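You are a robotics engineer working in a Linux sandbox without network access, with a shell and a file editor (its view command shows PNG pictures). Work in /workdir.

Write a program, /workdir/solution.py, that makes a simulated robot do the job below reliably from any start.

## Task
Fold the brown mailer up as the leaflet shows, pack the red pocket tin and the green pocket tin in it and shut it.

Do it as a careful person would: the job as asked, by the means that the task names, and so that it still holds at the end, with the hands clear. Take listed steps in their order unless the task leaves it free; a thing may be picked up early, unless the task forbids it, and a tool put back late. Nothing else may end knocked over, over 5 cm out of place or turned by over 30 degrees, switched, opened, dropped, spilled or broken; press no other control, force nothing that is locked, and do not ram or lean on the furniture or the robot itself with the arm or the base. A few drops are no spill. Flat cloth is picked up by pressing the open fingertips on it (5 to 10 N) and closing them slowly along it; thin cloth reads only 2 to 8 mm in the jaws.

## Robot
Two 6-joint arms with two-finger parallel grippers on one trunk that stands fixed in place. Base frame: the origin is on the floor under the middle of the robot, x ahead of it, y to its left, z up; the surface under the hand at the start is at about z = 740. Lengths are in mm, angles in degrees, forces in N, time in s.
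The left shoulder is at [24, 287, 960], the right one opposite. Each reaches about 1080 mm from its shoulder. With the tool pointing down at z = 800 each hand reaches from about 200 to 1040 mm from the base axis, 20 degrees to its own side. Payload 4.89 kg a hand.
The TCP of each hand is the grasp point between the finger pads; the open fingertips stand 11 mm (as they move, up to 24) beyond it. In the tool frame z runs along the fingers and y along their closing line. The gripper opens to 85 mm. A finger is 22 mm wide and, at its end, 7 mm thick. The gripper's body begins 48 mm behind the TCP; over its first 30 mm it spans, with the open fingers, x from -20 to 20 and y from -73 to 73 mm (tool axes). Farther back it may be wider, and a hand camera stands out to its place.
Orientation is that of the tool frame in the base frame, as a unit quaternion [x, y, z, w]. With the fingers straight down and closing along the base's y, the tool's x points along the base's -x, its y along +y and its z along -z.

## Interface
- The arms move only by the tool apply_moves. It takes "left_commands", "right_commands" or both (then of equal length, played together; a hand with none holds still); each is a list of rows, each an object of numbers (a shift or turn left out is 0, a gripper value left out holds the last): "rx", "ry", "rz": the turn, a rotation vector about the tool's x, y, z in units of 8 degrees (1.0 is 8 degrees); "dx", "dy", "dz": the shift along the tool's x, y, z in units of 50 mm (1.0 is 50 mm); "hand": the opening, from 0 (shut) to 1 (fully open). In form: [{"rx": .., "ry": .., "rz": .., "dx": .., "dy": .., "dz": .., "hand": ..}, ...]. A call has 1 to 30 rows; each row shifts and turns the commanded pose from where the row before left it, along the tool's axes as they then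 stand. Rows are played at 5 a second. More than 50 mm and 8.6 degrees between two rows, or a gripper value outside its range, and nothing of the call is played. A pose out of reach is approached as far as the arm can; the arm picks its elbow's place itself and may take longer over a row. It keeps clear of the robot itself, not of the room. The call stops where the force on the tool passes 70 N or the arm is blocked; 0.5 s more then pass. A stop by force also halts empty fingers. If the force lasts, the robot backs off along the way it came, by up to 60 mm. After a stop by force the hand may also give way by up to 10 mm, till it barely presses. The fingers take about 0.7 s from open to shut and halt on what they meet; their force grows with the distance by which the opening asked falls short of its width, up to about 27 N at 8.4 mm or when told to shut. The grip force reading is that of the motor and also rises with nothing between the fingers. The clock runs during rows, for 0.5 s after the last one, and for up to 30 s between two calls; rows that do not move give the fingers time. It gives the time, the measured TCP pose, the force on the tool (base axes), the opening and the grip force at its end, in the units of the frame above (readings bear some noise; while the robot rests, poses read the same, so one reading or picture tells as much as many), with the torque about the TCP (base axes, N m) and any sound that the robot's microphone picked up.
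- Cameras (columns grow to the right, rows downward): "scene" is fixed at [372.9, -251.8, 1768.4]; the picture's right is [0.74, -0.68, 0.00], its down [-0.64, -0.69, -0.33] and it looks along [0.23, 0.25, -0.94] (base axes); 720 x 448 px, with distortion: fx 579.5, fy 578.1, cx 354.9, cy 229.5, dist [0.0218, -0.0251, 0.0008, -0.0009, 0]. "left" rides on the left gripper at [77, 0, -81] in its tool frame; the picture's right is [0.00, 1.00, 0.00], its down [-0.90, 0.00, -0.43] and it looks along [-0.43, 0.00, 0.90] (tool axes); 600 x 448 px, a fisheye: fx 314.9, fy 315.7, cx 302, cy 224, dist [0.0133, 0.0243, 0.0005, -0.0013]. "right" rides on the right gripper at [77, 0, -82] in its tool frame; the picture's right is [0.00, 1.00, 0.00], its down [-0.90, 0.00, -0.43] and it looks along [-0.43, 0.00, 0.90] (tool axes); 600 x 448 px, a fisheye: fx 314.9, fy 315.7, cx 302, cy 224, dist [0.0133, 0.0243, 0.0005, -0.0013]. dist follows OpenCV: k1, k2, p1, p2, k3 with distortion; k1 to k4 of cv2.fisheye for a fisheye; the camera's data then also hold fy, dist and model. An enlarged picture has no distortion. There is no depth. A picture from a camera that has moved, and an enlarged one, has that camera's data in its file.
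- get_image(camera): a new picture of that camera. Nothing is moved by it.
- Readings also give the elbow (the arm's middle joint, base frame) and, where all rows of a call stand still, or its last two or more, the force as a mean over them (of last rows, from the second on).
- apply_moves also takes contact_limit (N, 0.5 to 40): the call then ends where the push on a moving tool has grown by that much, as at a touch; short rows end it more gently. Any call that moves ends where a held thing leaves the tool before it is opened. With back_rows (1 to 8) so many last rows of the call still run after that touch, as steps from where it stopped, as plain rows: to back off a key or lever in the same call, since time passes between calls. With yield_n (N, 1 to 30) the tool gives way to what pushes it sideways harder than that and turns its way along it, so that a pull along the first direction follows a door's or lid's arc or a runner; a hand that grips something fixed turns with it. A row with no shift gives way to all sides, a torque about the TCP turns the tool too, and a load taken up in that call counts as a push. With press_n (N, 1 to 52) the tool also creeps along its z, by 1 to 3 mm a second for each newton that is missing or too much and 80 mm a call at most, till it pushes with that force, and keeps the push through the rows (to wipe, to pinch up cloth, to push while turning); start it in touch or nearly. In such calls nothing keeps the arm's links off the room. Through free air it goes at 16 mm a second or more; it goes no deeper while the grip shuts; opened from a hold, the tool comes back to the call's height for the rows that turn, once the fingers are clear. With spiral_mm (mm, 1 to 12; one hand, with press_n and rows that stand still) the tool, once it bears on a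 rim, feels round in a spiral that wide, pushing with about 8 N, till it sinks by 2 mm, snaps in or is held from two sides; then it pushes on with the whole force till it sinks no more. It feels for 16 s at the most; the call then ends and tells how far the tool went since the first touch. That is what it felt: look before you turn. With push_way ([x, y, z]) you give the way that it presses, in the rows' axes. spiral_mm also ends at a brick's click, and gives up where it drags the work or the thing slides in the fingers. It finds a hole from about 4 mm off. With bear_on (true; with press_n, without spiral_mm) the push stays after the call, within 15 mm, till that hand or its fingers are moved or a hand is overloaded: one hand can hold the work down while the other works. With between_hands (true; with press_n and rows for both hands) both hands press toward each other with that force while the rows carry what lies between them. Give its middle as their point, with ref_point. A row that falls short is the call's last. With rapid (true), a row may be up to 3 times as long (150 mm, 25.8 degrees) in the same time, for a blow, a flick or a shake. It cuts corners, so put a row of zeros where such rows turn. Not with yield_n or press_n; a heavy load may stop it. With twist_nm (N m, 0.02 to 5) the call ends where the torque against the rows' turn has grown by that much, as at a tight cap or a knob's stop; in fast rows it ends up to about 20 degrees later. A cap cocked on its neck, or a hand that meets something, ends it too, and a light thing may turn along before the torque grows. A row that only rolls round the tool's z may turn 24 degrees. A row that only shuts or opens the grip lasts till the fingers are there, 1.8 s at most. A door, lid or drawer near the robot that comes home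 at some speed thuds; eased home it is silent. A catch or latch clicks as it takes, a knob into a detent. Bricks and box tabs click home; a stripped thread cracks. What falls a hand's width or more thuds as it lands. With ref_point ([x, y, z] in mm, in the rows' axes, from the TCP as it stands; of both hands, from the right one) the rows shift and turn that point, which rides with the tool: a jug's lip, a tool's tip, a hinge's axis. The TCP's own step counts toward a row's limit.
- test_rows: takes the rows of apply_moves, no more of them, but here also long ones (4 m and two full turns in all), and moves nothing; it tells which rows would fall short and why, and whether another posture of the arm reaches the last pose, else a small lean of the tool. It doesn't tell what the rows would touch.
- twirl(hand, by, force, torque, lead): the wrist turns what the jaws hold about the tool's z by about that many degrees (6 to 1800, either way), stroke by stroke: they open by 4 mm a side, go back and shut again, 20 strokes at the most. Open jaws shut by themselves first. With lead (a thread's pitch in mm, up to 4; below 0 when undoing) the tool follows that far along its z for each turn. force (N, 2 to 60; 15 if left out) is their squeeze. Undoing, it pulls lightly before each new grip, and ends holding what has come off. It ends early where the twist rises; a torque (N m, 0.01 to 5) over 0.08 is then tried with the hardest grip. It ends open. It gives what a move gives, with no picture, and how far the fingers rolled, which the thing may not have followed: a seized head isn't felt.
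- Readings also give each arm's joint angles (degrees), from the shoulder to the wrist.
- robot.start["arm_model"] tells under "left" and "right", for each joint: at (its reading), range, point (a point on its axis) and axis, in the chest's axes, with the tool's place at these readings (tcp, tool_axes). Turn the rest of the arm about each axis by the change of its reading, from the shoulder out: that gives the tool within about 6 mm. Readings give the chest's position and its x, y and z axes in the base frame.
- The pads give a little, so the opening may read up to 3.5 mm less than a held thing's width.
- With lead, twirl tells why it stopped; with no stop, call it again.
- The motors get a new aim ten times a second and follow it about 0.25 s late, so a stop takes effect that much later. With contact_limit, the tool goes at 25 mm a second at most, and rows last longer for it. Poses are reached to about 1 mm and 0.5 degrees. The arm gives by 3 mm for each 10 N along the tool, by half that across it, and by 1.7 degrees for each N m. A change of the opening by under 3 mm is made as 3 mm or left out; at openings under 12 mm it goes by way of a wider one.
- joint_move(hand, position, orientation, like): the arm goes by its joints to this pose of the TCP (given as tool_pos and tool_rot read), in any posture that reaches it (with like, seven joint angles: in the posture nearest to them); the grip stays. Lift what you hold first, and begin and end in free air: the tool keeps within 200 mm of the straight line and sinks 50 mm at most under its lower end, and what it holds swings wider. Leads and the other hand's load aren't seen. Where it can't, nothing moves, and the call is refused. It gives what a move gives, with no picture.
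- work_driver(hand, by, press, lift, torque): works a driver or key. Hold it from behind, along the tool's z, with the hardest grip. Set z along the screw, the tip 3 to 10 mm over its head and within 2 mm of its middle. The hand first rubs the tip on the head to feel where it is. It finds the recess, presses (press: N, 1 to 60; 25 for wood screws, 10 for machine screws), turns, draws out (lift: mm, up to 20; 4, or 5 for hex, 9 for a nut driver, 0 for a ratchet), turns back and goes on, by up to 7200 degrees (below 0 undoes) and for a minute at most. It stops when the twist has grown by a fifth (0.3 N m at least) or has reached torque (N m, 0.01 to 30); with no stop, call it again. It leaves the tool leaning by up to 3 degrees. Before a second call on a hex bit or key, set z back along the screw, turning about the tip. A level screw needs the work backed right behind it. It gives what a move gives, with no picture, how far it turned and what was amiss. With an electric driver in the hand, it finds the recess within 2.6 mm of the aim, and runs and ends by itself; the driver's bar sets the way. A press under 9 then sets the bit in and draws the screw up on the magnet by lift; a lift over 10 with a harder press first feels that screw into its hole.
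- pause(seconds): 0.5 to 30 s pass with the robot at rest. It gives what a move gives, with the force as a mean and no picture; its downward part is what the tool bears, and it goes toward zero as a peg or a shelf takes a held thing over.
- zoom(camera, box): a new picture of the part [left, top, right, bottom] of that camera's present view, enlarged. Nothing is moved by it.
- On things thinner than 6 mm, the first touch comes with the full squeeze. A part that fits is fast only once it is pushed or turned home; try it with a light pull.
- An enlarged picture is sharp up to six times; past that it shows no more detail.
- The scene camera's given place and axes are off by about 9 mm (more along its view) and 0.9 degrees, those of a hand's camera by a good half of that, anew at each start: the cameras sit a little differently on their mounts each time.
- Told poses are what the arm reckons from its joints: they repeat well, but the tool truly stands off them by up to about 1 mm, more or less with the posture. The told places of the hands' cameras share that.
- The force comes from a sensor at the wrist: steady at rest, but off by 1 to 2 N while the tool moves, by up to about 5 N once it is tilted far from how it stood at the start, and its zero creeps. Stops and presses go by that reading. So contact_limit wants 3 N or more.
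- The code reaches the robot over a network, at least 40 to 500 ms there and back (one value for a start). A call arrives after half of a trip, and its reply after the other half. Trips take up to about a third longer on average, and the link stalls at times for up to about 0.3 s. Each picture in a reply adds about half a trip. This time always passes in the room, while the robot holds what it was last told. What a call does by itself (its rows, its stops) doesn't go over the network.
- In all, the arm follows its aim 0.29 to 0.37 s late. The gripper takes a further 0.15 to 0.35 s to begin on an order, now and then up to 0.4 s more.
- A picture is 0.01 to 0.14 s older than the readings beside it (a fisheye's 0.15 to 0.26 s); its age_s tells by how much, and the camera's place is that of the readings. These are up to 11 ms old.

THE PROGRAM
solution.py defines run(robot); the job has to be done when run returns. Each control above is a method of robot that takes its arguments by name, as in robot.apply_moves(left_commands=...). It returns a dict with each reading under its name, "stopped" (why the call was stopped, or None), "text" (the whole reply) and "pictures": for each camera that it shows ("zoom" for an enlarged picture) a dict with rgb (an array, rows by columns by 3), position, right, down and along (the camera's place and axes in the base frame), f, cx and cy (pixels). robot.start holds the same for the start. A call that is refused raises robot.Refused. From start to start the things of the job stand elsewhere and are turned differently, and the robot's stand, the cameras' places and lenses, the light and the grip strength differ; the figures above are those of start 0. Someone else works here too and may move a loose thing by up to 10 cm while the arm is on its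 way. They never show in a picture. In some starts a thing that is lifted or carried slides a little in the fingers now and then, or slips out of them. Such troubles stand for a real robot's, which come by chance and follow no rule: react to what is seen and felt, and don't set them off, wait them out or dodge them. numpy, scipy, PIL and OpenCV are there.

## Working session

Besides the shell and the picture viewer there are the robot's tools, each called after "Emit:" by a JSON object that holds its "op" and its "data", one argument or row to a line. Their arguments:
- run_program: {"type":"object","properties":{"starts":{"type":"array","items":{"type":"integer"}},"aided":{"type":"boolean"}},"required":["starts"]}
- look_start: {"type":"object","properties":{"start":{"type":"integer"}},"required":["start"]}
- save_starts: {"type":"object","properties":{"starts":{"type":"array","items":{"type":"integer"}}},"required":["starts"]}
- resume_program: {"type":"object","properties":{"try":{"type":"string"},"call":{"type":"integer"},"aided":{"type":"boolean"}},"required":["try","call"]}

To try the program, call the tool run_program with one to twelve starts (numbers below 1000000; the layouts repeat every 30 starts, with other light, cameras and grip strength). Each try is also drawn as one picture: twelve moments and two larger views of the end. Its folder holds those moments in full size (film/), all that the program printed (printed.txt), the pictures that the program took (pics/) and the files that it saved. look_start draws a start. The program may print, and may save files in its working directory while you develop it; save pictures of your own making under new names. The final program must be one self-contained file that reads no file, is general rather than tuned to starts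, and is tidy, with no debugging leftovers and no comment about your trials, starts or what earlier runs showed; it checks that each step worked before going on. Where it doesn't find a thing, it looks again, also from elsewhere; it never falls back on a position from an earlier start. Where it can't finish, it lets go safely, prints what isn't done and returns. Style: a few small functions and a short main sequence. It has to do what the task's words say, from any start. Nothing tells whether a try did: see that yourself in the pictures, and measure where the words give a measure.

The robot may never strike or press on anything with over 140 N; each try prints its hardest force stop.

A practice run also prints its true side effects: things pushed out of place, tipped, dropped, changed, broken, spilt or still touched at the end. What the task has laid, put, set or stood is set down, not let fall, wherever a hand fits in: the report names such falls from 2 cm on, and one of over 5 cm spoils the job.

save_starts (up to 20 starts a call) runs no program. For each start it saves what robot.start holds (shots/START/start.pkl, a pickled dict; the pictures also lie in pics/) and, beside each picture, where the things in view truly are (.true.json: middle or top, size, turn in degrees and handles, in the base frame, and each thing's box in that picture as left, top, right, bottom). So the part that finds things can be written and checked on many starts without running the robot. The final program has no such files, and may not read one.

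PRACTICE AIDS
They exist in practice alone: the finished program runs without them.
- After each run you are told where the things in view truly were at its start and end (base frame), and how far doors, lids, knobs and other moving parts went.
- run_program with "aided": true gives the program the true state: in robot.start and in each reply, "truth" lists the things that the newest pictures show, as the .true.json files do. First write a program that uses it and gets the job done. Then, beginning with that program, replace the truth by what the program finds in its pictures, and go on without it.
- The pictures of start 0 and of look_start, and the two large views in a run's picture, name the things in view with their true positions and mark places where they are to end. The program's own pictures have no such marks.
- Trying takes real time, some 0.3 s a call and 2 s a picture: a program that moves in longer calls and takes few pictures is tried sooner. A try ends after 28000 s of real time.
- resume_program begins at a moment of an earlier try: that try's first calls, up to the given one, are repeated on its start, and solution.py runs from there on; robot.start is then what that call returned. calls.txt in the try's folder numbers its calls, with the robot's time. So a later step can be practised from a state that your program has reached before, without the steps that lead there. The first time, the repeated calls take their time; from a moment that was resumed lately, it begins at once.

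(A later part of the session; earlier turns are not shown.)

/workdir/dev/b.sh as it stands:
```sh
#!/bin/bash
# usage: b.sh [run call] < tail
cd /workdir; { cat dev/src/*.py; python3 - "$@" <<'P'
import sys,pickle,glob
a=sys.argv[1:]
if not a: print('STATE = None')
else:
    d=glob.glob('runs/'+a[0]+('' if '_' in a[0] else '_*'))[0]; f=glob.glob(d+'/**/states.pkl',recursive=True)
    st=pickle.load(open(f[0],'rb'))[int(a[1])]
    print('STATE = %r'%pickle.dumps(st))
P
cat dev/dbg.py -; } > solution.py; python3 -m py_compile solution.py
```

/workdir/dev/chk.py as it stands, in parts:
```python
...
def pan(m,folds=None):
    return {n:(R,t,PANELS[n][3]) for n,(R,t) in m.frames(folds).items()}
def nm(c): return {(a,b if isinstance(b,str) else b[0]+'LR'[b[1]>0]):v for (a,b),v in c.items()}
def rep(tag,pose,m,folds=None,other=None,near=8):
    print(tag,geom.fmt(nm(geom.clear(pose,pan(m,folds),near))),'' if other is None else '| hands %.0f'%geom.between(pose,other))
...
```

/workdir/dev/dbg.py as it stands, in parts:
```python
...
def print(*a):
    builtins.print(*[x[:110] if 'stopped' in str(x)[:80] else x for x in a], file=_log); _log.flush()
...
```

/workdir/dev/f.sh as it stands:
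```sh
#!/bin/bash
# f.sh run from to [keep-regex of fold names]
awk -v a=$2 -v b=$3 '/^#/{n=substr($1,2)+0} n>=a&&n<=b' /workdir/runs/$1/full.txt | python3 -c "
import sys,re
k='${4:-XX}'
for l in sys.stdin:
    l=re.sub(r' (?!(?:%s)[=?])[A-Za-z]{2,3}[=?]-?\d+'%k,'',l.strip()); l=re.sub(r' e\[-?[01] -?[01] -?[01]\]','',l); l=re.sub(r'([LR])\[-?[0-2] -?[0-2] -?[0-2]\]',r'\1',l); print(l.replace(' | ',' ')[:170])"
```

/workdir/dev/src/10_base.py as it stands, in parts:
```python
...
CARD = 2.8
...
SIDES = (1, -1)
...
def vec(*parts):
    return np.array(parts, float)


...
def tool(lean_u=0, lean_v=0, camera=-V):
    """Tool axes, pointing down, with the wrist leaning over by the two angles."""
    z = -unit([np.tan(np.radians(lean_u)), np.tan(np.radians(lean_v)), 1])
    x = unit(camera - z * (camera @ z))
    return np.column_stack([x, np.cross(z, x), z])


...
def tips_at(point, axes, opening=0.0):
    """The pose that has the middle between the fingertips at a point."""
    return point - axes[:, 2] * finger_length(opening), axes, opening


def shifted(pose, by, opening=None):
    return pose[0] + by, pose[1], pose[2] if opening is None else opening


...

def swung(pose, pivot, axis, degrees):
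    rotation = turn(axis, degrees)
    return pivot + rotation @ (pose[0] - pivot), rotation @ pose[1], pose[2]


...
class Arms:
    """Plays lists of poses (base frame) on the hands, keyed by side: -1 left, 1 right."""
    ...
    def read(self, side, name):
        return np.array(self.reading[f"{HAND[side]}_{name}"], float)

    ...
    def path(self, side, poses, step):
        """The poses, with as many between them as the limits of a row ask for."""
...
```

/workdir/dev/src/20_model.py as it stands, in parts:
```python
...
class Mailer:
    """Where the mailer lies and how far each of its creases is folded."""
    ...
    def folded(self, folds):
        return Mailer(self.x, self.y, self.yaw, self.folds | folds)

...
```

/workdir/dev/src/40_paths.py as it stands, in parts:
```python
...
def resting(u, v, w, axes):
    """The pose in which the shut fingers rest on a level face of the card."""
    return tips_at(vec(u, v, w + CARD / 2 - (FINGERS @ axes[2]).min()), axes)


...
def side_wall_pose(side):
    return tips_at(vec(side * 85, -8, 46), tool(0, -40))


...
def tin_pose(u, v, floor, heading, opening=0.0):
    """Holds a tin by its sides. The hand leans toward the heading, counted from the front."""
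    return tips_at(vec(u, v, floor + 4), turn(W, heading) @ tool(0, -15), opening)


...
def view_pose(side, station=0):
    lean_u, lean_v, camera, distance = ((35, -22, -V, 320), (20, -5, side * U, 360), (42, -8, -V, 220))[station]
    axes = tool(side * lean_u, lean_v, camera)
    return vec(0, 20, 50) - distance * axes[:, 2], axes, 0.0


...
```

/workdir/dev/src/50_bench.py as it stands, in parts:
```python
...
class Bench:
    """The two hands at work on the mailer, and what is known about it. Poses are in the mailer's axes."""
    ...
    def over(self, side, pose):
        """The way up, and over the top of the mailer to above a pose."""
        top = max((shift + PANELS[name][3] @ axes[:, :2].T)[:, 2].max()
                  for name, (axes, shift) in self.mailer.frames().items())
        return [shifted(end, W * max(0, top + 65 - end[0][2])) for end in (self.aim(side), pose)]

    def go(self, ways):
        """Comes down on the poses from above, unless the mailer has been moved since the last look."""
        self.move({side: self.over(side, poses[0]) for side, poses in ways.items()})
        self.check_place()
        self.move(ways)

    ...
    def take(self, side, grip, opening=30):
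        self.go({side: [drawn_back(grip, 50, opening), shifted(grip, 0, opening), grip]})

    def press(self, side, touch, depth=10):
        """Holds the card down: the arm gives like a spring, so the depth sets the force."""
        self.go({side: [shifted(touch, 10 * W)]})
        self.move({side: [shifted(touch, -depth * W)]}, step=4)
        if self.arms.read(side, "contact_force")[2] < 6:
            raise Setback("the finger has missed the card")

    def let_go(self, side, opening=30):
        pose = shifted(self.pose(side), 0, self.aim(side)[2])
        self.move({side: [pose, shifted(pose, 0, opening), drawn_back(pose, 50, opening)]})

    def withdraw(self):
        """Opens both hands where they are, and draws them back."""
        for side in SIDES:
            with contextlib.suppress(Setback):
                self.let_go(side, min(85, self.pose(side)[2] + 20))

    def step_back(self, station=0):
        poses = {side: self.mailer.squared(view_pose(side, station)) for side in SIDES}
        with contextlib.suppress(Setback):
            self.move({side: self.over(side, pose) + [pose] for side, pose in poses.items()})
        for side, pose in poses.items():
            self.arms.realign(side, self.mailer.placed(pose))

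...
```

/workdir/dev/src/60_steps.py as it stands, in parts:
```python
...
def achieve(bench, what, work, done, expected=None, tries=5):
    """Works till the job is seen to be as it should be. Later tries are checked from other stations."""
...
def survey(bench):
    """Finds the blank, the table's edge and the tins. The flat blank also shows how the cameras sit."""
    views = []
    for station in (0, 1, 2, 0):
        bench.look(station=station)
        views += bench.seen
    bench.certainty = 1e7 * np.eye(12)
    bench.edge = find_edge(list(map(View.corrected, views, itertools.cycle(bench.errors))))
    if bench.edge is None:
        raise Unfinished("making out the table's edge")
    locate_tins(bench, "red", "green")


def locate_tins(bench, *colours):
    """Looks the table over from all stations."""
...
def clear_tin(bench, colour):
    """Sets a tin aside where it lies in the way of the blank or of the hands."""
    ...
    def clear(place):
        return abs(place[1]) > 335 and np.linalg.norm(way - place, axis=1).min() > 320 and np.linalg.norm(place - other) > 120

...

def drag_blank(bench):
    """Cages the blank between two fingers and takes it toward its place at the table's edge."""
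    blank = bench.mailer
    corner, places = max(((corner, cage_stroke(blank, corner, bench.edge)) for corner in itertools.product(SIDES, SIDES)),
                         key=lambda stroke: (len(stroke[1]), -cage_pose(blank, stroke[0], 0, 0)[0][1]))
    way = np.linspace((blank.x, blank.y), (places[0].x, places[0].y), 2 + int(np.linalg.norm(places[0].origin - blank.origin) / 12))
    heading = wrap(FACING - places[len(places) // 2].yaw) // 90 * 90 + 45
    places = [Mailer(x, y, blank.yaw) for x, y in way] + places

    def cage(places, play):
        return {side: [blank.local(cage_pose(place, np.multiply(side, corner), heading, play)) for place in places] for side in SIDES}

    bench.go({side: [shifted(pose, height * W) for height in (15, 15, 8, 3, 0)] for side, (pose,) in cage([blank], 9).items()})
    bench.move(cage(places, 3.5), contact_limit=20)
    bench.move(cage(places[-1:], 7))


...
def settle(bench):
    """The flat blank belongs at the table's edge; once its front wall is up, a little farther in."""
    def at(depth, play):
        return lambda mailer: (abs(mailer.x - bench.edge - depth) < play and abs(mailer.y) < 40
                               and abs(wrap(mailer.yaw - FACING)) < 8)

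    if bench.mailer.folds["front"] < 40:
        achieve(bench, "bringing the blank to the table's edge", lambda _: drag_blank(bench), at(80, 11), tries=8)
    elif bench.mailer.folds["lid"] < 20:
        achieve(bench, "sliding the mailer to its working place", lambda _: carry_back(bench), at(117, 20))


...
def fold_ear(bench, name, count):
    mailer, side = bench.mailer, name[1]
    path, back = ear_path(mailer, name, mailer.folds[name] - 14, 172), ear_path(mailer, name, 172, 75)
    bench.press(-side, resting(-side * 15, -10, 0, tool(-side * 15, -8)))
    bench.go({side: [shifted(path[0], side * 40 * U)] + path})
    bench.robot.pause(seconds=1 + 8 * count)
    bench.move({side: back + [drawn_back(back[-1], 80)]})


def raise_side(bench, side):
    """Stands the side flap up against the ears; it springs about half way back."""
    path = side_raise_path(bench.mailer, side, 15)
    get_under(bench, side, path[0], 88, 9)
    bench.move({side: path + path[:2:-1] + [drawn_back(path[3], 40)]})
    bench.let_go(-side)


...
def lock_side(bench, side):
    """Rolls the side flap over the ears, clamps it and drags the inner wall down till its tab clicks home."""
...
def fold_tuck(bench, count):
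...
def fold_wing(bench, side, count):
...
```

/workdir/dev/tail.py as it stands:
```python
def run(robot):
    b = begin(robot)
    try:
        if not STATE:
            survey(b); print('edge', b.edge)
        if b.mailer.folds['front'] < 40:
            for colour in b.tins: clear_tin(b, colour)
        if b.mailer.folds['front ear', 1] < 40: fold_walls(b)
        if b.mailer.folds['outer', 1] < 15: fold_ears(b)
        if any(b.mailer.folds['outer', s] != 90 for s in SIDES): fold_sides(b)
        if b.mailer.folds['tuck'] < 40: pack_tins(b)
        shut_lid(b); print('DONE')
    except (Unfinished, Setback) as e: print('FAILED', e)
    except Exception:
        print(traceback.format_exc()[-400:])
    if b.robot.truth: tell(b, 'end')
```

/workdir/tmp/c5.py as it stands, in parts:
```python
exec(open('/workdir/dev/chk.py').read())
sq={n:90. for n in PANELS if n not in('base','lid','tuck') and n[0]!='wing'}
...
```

```bash
cd /workdir; cat > tmp/c6.py <<'E'
exec(open('/workdir/dev/chk.py').read())
m=Mailer(0,0,-90,{'front':74,'back':93,'lid':4.8,'tuck':1.1})
p=resting(-15,-10,0,tool(-15,-8))
for h in range(280,-1,-40): rep('h%d'%h,shifted(p,h*W),m,near=40)
E
python3 tmp/c6.py; sed -n 1,40p dev/geom.py | cut -c1-220; grep -n "^#15[3-8]" runs/043_start49/full.txt | cut -c1-250
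```

```text
h280  
h240 padP/tuck:35.6 padN/tuck:36.5 
h200 padN/tuck:24.8 padP/tuck:25.0 fol/tuck:28.1 link/tuck:31.7 
h160 link/tuck:21.6 padN/tuck:30.5 padP/tuck:30.8 padP/lid:32.5 padN/lid:32.7 fol/tuck:33.2 fol/lid:37.3 
h120 blk/tuck:8.5 body/tuck:19.7 link/tuck:27.1 link/lid:29.4 padN/tuck:36.7 padN/lid:36.7 padP/lid:37.0 padP/tuck:37.0 fol/tuck:39.1 
h80 blk/tuck:-1.4 body/tuck:10.8 blk/lid:24.6 body/lid:29.7 body/wingL:32.4 link/tuck:32.9 link/lid:33.6 blk/wingL:35.4 
h40 blk/tuck:4.1 blk/lid:4.6 blk/wingL:16.3 body/tuck:16.4 body/lid:19.5 body/wingL:27.0 link/front:36.3 link/lid:39.0 link/tuck:39.2 padP/front:39.4 padN/front:39.7 
h0 padP/base:0.0 padN/base:1.1 padP/table:2.8 padN/table:3.9 fol/base:4.5 fol/table:7.3 blk/lid:10.1 blk/tuck:10.4 blk/wingL:13.0 body/tuck:21.0 body/lid:22.7 link/front:24.8 body/wingL:26.8 body/front:26.8 padP/front:29.0 body/front earL:29.1 padN/front:29.3 cam/front:30.8 fol/front:32.4 link/front earL:32.5 link/base:35.2 link/table:38.0 
"""clearance checker + painter (box frame: u,v,w with w=0 at card mid-plane)"""
import numpy as np, cv2
from scipy.spatial import cKDTree
def _box(c, h, ang=0, step=3.0):
    g = [np.linspace(-a, a, max(2, int(2 * a / step) + 1)) for a in h]
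    P = np.stack(np.meshgrid(*g, indexing='ij'), -1).reshape(-1, 3)
    P = P[(np.abs(np.abs(P) - h) < 1e-6).any(1)]
    ca, sa = np.cos(ang), np.sin(ang)
    return P @ np.array([[1, 0, 0], [0, ca, sa], [0, -sa, ca]]) + c
def _link(a, b, hx, hw, step=3.0):
    a, b = np.array(a), np.array(b); d = b - a
    return _box(np.array([0, *(a + b) / 2]), np.array([hx, np.linalg.norm(d) / 2 + hw * .6, hw]), np.arctan2(d[1], d[0]), step)
_cache = {}
def gripper(w):
    w = round(float(w), 1)
    if w in _cache: return _cache[w]
    J = np.array([7.5 + w / 2, -77.5 + np.sqrt(57.5 ** 2 - (w / 2 - 5.7) ** 2)]); tz = J[1] + 44.5
    K = J + [18, -6.5]; D = np.array([30.6, -83.5]); d = np.linalg.norm(K - D); e = (K - D) / d
    a = (31.7 ** 2 - 47.7 ** 2 + d * d) / (2 * d); hh = np.sqrt(max(0, 31.7 ** 2 - a * a))
    E = D + a * e + hh * np.array([e[1], -e[0]])
    A = np.array
    pad = np.vstack([_box(A([0, w / 2 + 2.2, tz - 18.75]), A([11, 2.2, 18.75]), 0, 1.5), _box(A([0, w / 2 + 3.5, tz - 20.5]), A([11, 3.5, 17]), 0, 2)])
    fol = np.vstack([_box(A([0, w / 2 + 6, (tz - 6.3 + J[1] - 6) / 2]), A([7.5, 6, (tz - 6.3 - J[1] + 6) / 2]), 0, 2), _link(J, K, 7.5, 6)])
    lk = np.vstack([_link(K, E, 13.5, 6), _link(D, E, 13.5, 7), _link([13.2, -77.5], J, 19.5, 6)])
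    m = A([1, -1, 1]); parts = {'padP': pad, 'padN': pad * m, 'fol': np.vstack([fol, fol * m]), 'link': np.vstack([lk, lk * m])}
    th = np.linspace(0, 2 * np.pi, 48, endpoint=False)
    cyl = lambda r, z0, z1: np.vstack([np.c_[r * np.cos(th), r * np.sin(th), 0 * th + z] for z in np.arange(z0, z1 + 1, 5)])
    parts['body'] = np.vstack([_box(A([0, 0, -86]), A([28, 40, 14]), 0, 4), cyl(42, -200, -100), cyl(58, -320, -205)])
    parts['cam'] = np.vstack([_box(A([85, 0, -95]), A([20, 18, 20]), 0, 4), _box(A([55, 0, -115]), A([22, 8, 12]), 0, 4)])
    parts['blk'] = _box(A([-42, 0, -102]), A([12, 16, 23]), 0, 4)
    _cache[w] = parts; return parts
def poly_dist(P, poly):
    a = poly; b = np.roll(poly, -1, 0); d = b - a
    t = np.clip(((P[:, None] - a) * d).sum(2) / (d * d).sum(1), 0, 1)
    dist = np.linalg.norm(P[:, None] - a - t[..., None] * d, axis=2).min(1)
    c = ((a[:, 1] > P[:, None, 1]) != (b[:, 1] > P[:, None, 1])) & (P[:, None, 0] < d[:, 0] * (P[:, None, 1] - a[:, 1]) / (d[:, 1] + 1e-12) + a[:, 0])
    return np.where(c.sum(1) % 2 == 1, 0, dist)
def clear(pose, panels, near=10, skip=()):
    """pose=(p,R,w) in box frame; panels: name->(R,t,poly). returns {(part,panel):dist}"""
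    p, R, w = pose; out = {}
64:#153 press | [530 2 742] y-92 t0 FEl=-23 fr=74 BEl=-26 BEr=-26 li=5 ba=93 FEr=-23 | L[-1 -1 0] e[0 0 0] w0 R[0 1 1] e[0 0 0] w0
66:#157 press | [567 0 741] y-89 t0 FEl=-14 fr=66 BEl=-2 BEr?-26 li=115 tu=6 ba=25 FEr=-14 | L[-2 0 7] e[-1 1 2] w0 R[0 0 1] e[0 0 0] w0
67:#158 press | [562 -2 741] y-91 t0 FEl=-18 fr=72 BEl=-4 BEr?-26 li=116 tu=3 ba=35 FEr=-18 | L[-4 1 20] e[0 2 9] w0 R[0 1 1] e[0 0 0] w0
```

View /workdir/runs/043_start49/film/10_331s.png

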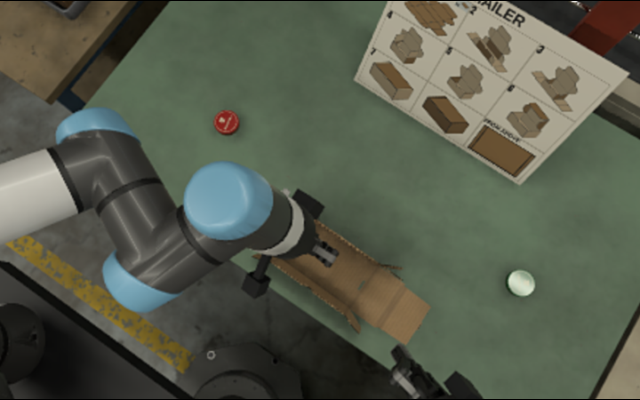

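```bash
cd /workdir
cat > dev/dry.py <<'E'
exec(open('/workdir/dev/chk.py').read())
class FA:
    clicks=0
    def read(s,*a): return vec(0,0,20)
class FR:
    def pause(s,**k): pass
class Dry(Bench):
    def __init__(s,m):
        s.mailer=m; s.arms=FA(); s.robot=FR(); s.A={h:view_pose(h) for h in SIDES}; s.rec=[]; s.untouched=False; s.edge=500
    def aim(s,h): return s.A[h]
    pose=aim
    def move(s,ways,**k):
        for h,ps in ways.items():
            a=Arms.__new__(Arms); a.aim={h:s.A[h]}
            s.rec.append((h,a.path(h,ps,12),s.A[-h])); s.A[h]=ps[-1]
def dry(tag,m,f,panels=('lid','tuck','wingL','wingR'),near=16,only=None):
    b=Dry(m); f(b); out=[]
    for i,(h,ps,o) in enumerate(b.rec):
        if only and i not in only: continue
        best={}
        for p in ps:
            for (a,n),v in nm(geom.clear(p,{k:v for k,v in pan(m).items() if (k if isinstance(k,str) else k[0]+'LR'[k[1]>0]) in panels},near)).items():
                if n!='table': best[a[:3],n]=min(v,best.get((a[:3],n),99))
        if best: out.append('%d%s: '%(i,'LR'[h>0])+' '.join('%s/%s:%.0f'%(*k,v) for k,v in sorted(best.items(),key=lambda x:x[1])[:3]))
    print(tag,' | '.join(out))
E
cat > tmp/c7.py <<'E'
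exec(open('/workdir/dev/dry.py').read())
f={'front':74,'back':94,'lid':5,'tuck':1.5}|{(e+' ear',s):-23 for e in('front','back') for s in SIDES}
m=Mailer(0,0,-90,f)
for s in SIDES:
  for w in('front','back'): dry('ear %s%d'%(w,s),m,lambda b:fold_ear(b,(w+' ear',s),0))
m=m.folded({(e+' ear',s):92 for e in('front','back') for s in SIDES}|{'back':90})
for s in SIDES: dry('raise%d'%s,m,lambda b:raise_side(b,s))
m=m.folded({('outer',s):40 for s in SIDES})
dry('lock1',m,lambda b:lock_side(b,1))
m=m.folded({(n,1):90 for n in('outer','top','inner')}|{'front':90,'back':91})
dry('lock-1',m,lambda b:lock_side(b,-1))
m=m.folded({(n,-1):90 for n in('outer','top','inner')})
dry('lock again',m,lambda b:lock_side(b,-1))
dry('carry',m,lambda b:(b.take(-1,side_wall_pose(-1)),b.let_go(-1)))
for s in SIDES:
  for g,hd in(((-13,-2),0),((23,12),-30),((-23,12),30)):
    def put(b):
        o=lambda p:shifted(p,0,54)
        beside=o(tin_pose(s*175,0,12,hd)); over,down=(o(tin_pose(*g,CARD/2+h,hd)) for h in(75,0)); b.A[s]=beside
        b.move({s:[shifted(beside,65*W),over,down]}); b.let_go(s,61); b.move({s:b.over(s,view_pose(s))+[view_pose(s)]})
    dry('tin %d %s'%(s,g),m,put)
def room(b):
    behind,ahead=(tips_at(vec(u,-2,12),tool(0,-12)) for u in(-13+50,-1)); b.go({-1:[behind]}); b.move({-1:[ahead]}); b.move({-1:b.over(-1,view_pose(-1))})
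dry('room',m,room)
dry('tuck',m,lambda b:fold_tuck(b,0),only=(0,1,2,3))
m=m.folded({'tuck':68})
for s in SIDES: dry('wing%d'%s,m,lambda b:fold_wing(b,s,0),panels=('lid','tuck'))
m=m.folded({('wing',s):97 for s in SIDES})
dry('lower',m,lower_lid,only=(0,1,2,3))
E
python3 tmp/c7.py
```

```text
ear front1 1L: blk/tuck:-1 blk/lid:1 bod/tuck:6 | 2L: blk/lid:7 blk/tuck:7 blk/wingL:11
ear back1 1L: blk/tuck:-1 blk/lid:1 bod/tuck:6 | 2L: blk/lid:7 blk/tuck:7 blk/wingL:11 | 4R: lin/wingR:-1 bod/wingR:-1 lin/lid:0 | 5R: lin/wingR:-1 bod/wingR:-1 lin/lid:0
ear front-1 1R: blk/tuck:-1 blk/lid:1 bod/tuck:6 | 2R: blk/lid:7 blk/tuck:7 blk/wingR:11
ear back-1 1R: blk/tuck:-1 blk/lid:1 bod/tuck:6 | 2R: blk/lid:7 blk/tuck:7 blk/wingR:11 | 4L: lin/wingL:-1 bod/wingL:-1 lin/lid:0 | 5L: lin/wingL:-1 bod/wingL:-1 lin/lid:0
raise1 
raise-1 
lock1 4R: blk/wingR:11 blk/lid:12 blk/tuck:16 | 5R: blk/wingR:6 blk/lid:6 blk/tuck:11 | 6R: blk/wingR:6 blk/lid:6 blk/tuck:11 | 8R: blk/tuck:7 blk/lid:12 blk/wingR:13
lock-1 3L: blk/tuck:3 blk/lid:9 blk/wingL:10 | 4L: blk/lid:14 blk/wingL:14 blk/tuck:15
lock again 3L: blk/tuck:2 blk/lid:10 blk/wingL:10 | 4L: blk/lid:14 blk/wingL:14 blk/tuck:15 | 6L: blk/tuck:10 | 7L: blk/tuck:12 | 8L: blk/lid:11 blk/wingL:11 blk/tuck:13 | 9L: blk/tuck:12 blk/lid:13
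carry 
tin 1 (-13, -2) 0R: blk/tuck:10 blk/lid:15
tin 1 (23, 12) 0R: blk/tuck:-1 blk/lid:-1 lin/lid:1 | 1R: blk/lid:1 blk/tuck:6 lin/lid:7 | 2R: lin/tuck:1 blk/tuck:1 pad/tuck:5
tin 1 (-23, 12) 0R: blk/tuck:-1 blk/lid:-1 lin/lid:1 | 1R: blk/lid:1 blk/tuck:6 lin/lid:7 | 2R: lin/tuck:1 blk/tuck:1 pad/tuck:5
tin -1 (-13, -2) 0L: blk/tuck:10 blk/lid:15
tin -1 (23, 12) 0L: blk/tuck:-1 blk/lid:-1 lin/lid:1 | 1L: blk/lid:1 blk/tuck:6 lin/lid:7 | 2L: lin/tuck:1 blk/tuck:1 pad/tuck:5
tin -1 (-23, 12) 0L: blk/tuck:-1 blk/lid:-1 lin/lid:1 | 1L: blk/lid:1 blk/tuck:6 lin/lid:7 | 2L: lin/tuck:1 blk/tuck:1 pad/tuck:5
room 1L: blk/tuck:2 blk/lid:9 | 2L: blk/lid:13 | 3L: blk/tuck:2 blk/lid:9
tuck 3R: pad/tuck:-1 fol/tuck:-1
wing1 3R: pad/lid:-1 fol/lid:-1 lin/lid:2 | 4R: pad/lid:-1 fol/lid:-1 lin/lid:2
wing-1 3L: pad/lid:-1 fol/lid:-1 lin/lid:2 | 4L: pad/lid:-1 fol/lid:-1 lin/lid:2
lower 1L: pad/wingL:8 fol/wingL:9 pad/tuck:10 | 2L: fol/wingL:14 pad/wingL:16
```

```bash
cd /workdir; for r in 043_start8 043_start34 043_start13; do n=$(grep -n "carry_tin" runs/$r/full.txt | tail -1 | sed 's/.*#\([0-9]*\) .*/\1/'); dev/f.sh $r $((n-8)) $((n+3)) 'li|tu' | cut -c1-110; done
```

```text
#333 carry_tin [480 6 741] y-92 t0 L w0 R w54
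#334 carry_tin [480 6 741] y-92 t0 L w0 R w54
in place 0.57 0.69
#338 carry_tin [480 6 741] y-92 t0 L w0 R w54
#339 carry_tin [480 6 741] y-92 t0 L w0 R w54
#340 let_go [480 6 741] y-92 t0 L w0 R w62
#341 step_back [480 6 741] y-92 t0 L w0 R w0
#375 carry_tin [677 4 741] y-90 t0 L[1 -3 -1] w0 R w54
#376 carry_tin [677 4 741] y-90 t0 L[1 -3 -1] w0 R w54
in place 0.53 0.72
#380 carry_tin [677 4 741] y-90 t0 L[1 -3 -1] w0 R w54
#381 carry_tin [677 4 741] y-90 t0 L[1 -3 -1] w0 R w54
#382 let_go [677 4 741] y-90 t0 L[1 -3 -1] w0 R w62
#383 step_back [677 4 741] y-90 t0 L[1 -3 -1] w0 R w0
#387 carry_tin [482 4 742] y-92 t0 L w0 R w54
#388 carry_tin [482 4 742] y-92 t0 L w0 R w54
in place 0.55 0.71
#392 carry_tin [482 4 742] y-92 t0 L w0 R w54
#393 carry_tin [482 4 742] y-92 t0 L w0 R w54
#394 let_go [482 4 742] y-92 t0 L w0 R w61
#395 step_back [482 4 742] y-92 t0 L w0 R w0
```

```bash
cd /workdir; head -16 runs/043_start13/log.txt | cut -c1-120; grep -E "drag_blank|STOP|stopped|contact" runs/043_start13/full.txt | head -30 | sed 's/| //g' | cut -c1-150
```

```text
#6 look s0.95 [537 -117 -126] d[-2.5 -3.9 0.2] 
#12 look s0.95 [537 -117 -126]  
#18 look s0.95 [537 -117 -126]  
#24 look s0.95 [537 -117 -126]  
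edge 370.0
#56 look s0.95 [537 -117 -126]  
  #62 STOP stopped in row 19 (right hand): the force on the tool changed by as much as
bringing the blank to the table's edge: stopped in row 19 (right hand): the force on the tool changed by as mu
#70 look s0.96 [502 -30 -136]  
  #76 STOP stopped in row 10 (right hand): the force on the tool changed by as much as
bringing the blank to the table's edge: stopped in row 10 (right hand): the force on the tool changed by as mu
#84 look s0.96 [463 -15 -133]  
#97 look s0.95 [474 -5 -104]  
#110 look s0.95 [464 -2 -93] d[-1.6 -0.3 0.1] 
#123 look s0.91 [461 -1 -93]  
#136 look s0.92 [460 0 -93]  
#57 drag_blank [537 -117 741] y-126 t0  L[0 0 0] e[0 0 0] w0 R[0 0 0] e[0 0 0] w0
#61 drag_blank [537 -117 741] y-126 t0  L[0 0 0] e[0 0 0] w0 R[0 0 0] e[0 0 0] w0
    stopped in row 19 (right hand): the force on the tool changed by as much as was asked; the commanded pose now lies on the row's line, as far along
#62 drag_blank [502 -32 742] y-135 t0  L[0 0 0] e[-58 55 0] w0 R[-1 0 1] e[58 -56 2] w0
#71 drag_blank [502 -30 742] y-136 t0  L[0 1 0] e[0 0 0] w0 R[1 1 1] e[0 0 0] w0
#75 drag_blank [502 -30 742] y-136 t0  L[0 0 0] e[0 0 0] w0 R[0 0 0] e[0 0 0] w0
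    stopped in row 10 (right hand): the force on the tool changed by as much as was asked; the commanded pose now lies on the row's line, as far along
#76 drag_blank [464 -10 742] y-133 t0  L[0 0 0] e[-90 78 1] w0 R[0 0 0] e[90 -78 2] w0
#85 drag_blank [463 -15 742] y-133 t0  L[0 0 0] e[0 0 0] w0 R[0 1 0] e[0 0 0] w0
#89 drag_blank [463 -15 742] y-133 t0  L[0 0 0] e[0 0 0] w0 R[0 1 0] e[0 0 0] w0
#90 drag_blank [472 -2 742] y-104 t0  L[0 1 0] e[0 -1 0] w0 R[4 0 7] e[0 0 1] w0
#91 drag_blank [474 -5 742] y-104 t0  L[0 1 0] e[1 -1 0] w0 R[0 -3 7] e[-1 0 2] w0
#98 drag_blank [474 -5 742] y-104 t0  L[1 0 0] e[0 0 0] w0 R[1 0 0] e[0 0 0] w0
#102 drag_blank [474 -5 742] y-104 t0  L[0 0 0] e[0 0 0] w0 R[1 0 0] e[-1 0 0] w0
#103 drag_blank [462 -1 742] y-93 t0  L[0 0 1] e[0 0 0] w0 R[2 0 3] e[0 0 0] w0
#104 drag_blank [464 -2 742] y-93 t0  L[0 0 0] e[1 0 0] w0 R[1 0 0] e[0 0 -1] w0
#111 drag_blank [464 -2 742] y-93 t0  L[1 0 0] e[0 -1 0] w0 R[1 0 0] e[0 0 0] w0
#115 drag_blank [464 -2 742] y-93 t0  L[1 0 0] e[0 0 0] w0 R[0 0 1] e[0 0 0] w0
#116 drag_blank [461 -1 742] y-93 t0  L[0 0 0] e[0 0 0] w0 R[1 0 1] e[0 -1 0] w0
#117 drag_blank [461 -1 742] y-93 t0  L[0 0 0] e[-1 0 0] w0 R[1 0 0] e[0 0 0] w0
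#124 drag_blank [461 -1 742] y-93 t0  L[0 0 0] e[0 -1 0] w0 R[1 0 0] e[0 0 0] w0
#128 drag_blank [461 -1 742] y-93 t0  L[0 0 0] e[0 0 0] w0 R[1 0 1] e[0 0 0] w0
#129 drag_blank [460 0 742] y-93 t0  L[0 1 0] e[0 0 0] w0 R[1 0 2] e[-1 0 0] w0
#130 drag_blank [460 0 742] y-93 t0  L[0 0 0] e[1 0 0] w0 R[1 1 0] e[0 0 0] w0
```

```bash
cd /workdir; for r in runs/04[23]_*; do echo -n "$r: "; grep -A1 "in place" $r/full.txt | grep drag_blank | sed 's/.*| //; s/ e\[[^]]*\]//g; s/ w0//g' | awk '{printf "%s %s; ", $3, $6}' | tr -d ']'; echo -n " || "; grep drag_blank $r/full.txt | awk 'NR%4==3' | sed 's/.*| //; s/ e\[[^]]*\]//g; s/ w0//g' | awk '{printf "%s %s; ", $3, $6}' | tr -d ']'; echo; done
```

```text
runs/042_start13: 0 0; 0 0; 0 0; 0 0;  || 0 4; 0 0; 0 0; 
runs/042_start17: 0 1;  || 0 1; 
runs/042_start26: 1 0; 0 1; 0 1;  || 1 5; 0 6; 0 1; 
runs/042_start29: 0 0; 0 0; 0 0;  || 0 7; 6 0; 0 0; 
runs/042_start8: 0 0; 0 0;  || 5 0; 2 1; 
runs/043_start13: 0 0; 0 0; 0 0; 0 0; 0 1; 0 1;  || 0 1; 0 0; 0 0; 0 0; 0 0; 
runs/043_start34: 0 1; 1 1; 0 1; 0 1;  || 7 1; 1 1; 0 1; 0 0; 
runs/043_start36: 2 0; 0 1; 1 1; 1 1;  || 0 6; 0 1; 1 1; 1 1; 
runs/043_start49: 1 1;  || 1 0; 
runs/043_start8: 0 0; 0 0;  || 5 0; 0 1; 
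```

```bash
cd /workdir; python3 - <<'E'
import re
p='dev/src/10_base.py'; s=open(p).read()
s=s.replace('''def swung(pose''','''def risen(pose, height):
    """A nearly upright hand rises along its own axis, so that its back stays off the card that it leans away from."""
    along = pose[1][:, 2]
    return shifted(pose, (along / along[2] if along[2] < -0.92 else W) * max(0, height - pose[0][2]))


def swung(pose''')
open(p,'w').write(s)
p='dev/src/50_bench.py'; s=open(p).read()
s=s.replace("return [shifted(end, W * max(0, top + 65 - end[0][2])) for end in (self.aim(side), pose)]","return [risen(self.aim(side), top + 65), risen(pose, top + 65)]")
open(p,'w').write(s)
p='dev/src/60_steps.py'; s=open(p).read()
s=s.replace("resting(-side * 15, -10, 0, tool(-side * 15, -8))","resting(-side * 15, -12, 0, tool(-side * 15, -12))")
s=s.replace("at(80, 11), tries=8","at(83, 13), tries=12")
s=s.replace('''    locate_tins(bench, "red", "green")
''','''    achieve(bench, "finding the tins", lambda _: locate_tins(bench, "red", "green"), lambda _: len(bench.tins) == 2)
''')
s=s.replace('''def drag_blank(''','''def clear_tins(bench):
    for colour in bench.tins:
        clear_tin(bench, colour)


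def drag_blank(''')
open(p,'w').write(s)
open('dev/main.py','w').write('''

# ---------------------------------------------------------------- the job

def run(robot):
    bench = Bench(robot)
    todo = [survey, clear_tins, fold_walls, fold_ears, fold_sides, pack_tins, shut_lid]
    try:
        while todo:
            todo[0](bench)
            todo.pop(0)
        print("The mailer is folded, packed and shut.")
    except (Unfinished, Setback, robot.Refused) as trouble:
        print(f"Gave up: {trouble}. Not done:", ", ".join(step.__name__.replace("_", " ") for step in todo))
        bench.withdraw()
        bench.step_back()
''')
open('dev/final.sh','w').write('#!/bin/bash\ncd /workdir; cat dev/src/*.py dev/main.py > solution.py; python3 -m py_compile solution.py\n')
E
chmod +x dev/final.sh; sed -i "s/'lid':5,'tuck':1.5/'lid':5,'tuck':1.5/" tmp/c7.py; python3 tmp/c7.py | head -9
cat > tmp/c8.py <<'E'
exec(open('/workdir/dev/dry.py').read())
f={'front':74,'back':94,'lid':5,'tuck':1.5}|{(e+' ear',s):-23 for e in('front','back') for s in SIDES}
for fr,e in((74,-23),(90,92)):
  m=Mailer(0,0,-90,f|{'front':fr}|{(w+' ear',s):e for w in('front','back') for s in SIDES})
  dry('ear',m,lambda b:fold_ear(b,('front ear',1),0),panels=('front','front earL','back earL'),only=(0,1,2),near=25)
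m=Mailer(0,0,-90,{'front':90,('front ear',-1):-23}); dry('lift',m,lambda b:b.press(-1, resting(-40, 20, 0, tool(-15, -15))),panels=('front','front earL'),near=25)
E
python3 tmp/c8.py; python3 dev/mont.py 8 0.2 $(for i in $(seq 0 29); do ls shots/$i/pics/*left.png | head -1; done) runs/043_start49/v6l.png runs/043_start36/v6l.png
```

```text
ear front1 1L: blk/lid:15
ear back1 1L: blk/lid:15 | 4R: lin/wingR:-1 bod/wingR:-1 lin/lid:0 | 5R: lin/wingR:-1 bod/wingR:-1 lin/lid:0
ear front-1 1R: blk/lid:15
ear back-1 1R: blk/lid:15 | 4L: lin/wingL:-1 bod/wingL:-1 lin/lid:0 | 5L: lin/wingL:-1 bod/wingL:-1 lin/lid:0
raise1 
raise-1 
lock1 4R: blk/wingR:11 blk/lid:12 blk/tuck:16 | 5R: blk/wingR:6 blk/lid:6 blk/tuck:11 | 6R: blk/wingR:6 blk/lid:6 blk/tuck:11 | 8R: blk/tuck:7 blk/lid:12 blk/wingR:13
lock-1 3L: blk/tuck:3 blk/lid:9 blk/wingL:10 | 4L: blk/lid:14 blk/wingL:14 blk/tuck:15
lock again 3L: blk/lid:12 blk/wingL:12 blk/tuck:13 | 4L: blk/lid:14 blk/wingL:14 blk/tuck:15 | 7L: blk/tuck:12 | 8L: blk/lid:11 blk/wingL:11 blk/tuck:13 | 9L: blk/tuck:12 blk/lid:13
ear 1L: lin/front:23 | 2L: bod/front:12 bod/front earL:16 lin/front:17
ear 1L: lin/front earL:7 lin/front:7 pad/front:16 | 2L: lin/front earL:-1 lin/front:3 bod/front:8
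lift 2L: cam/front:15 cam/front earL:17 bod/front:21
```

View /workdir/tmp/m.png

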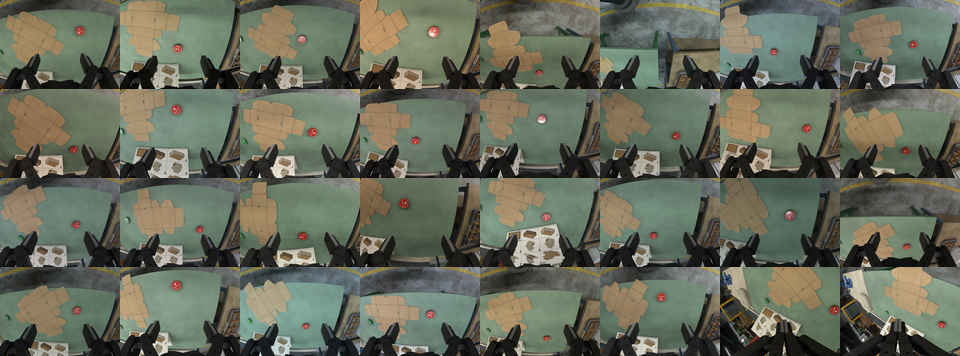

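```bash
cd /workdir; sed -i 's/resting(-side \* 15, -12, 0, tool(-side \* 15, -12))/resting(-side * 15, -10, 0, tool(-side * 15, -11))/' dev/src/60_steps.py; python3 tmp/c8.py | head -2; python3 tmp/c7.py | head -1; dev/b.sh < dev/tail.py
```

```text
ear 2L: bod/front:15 bod/front earL:19 lin/front:20
ear 1L: lin/front earL:7 lin/front:10 pad/front:19 | 2L: lin/front earL:-1 lin/front:6 bod/front:8
ear front1 1L: blk/lid:11 blk/tuck:13 | 2L: blk/lid:13 blk/tuck:15
```

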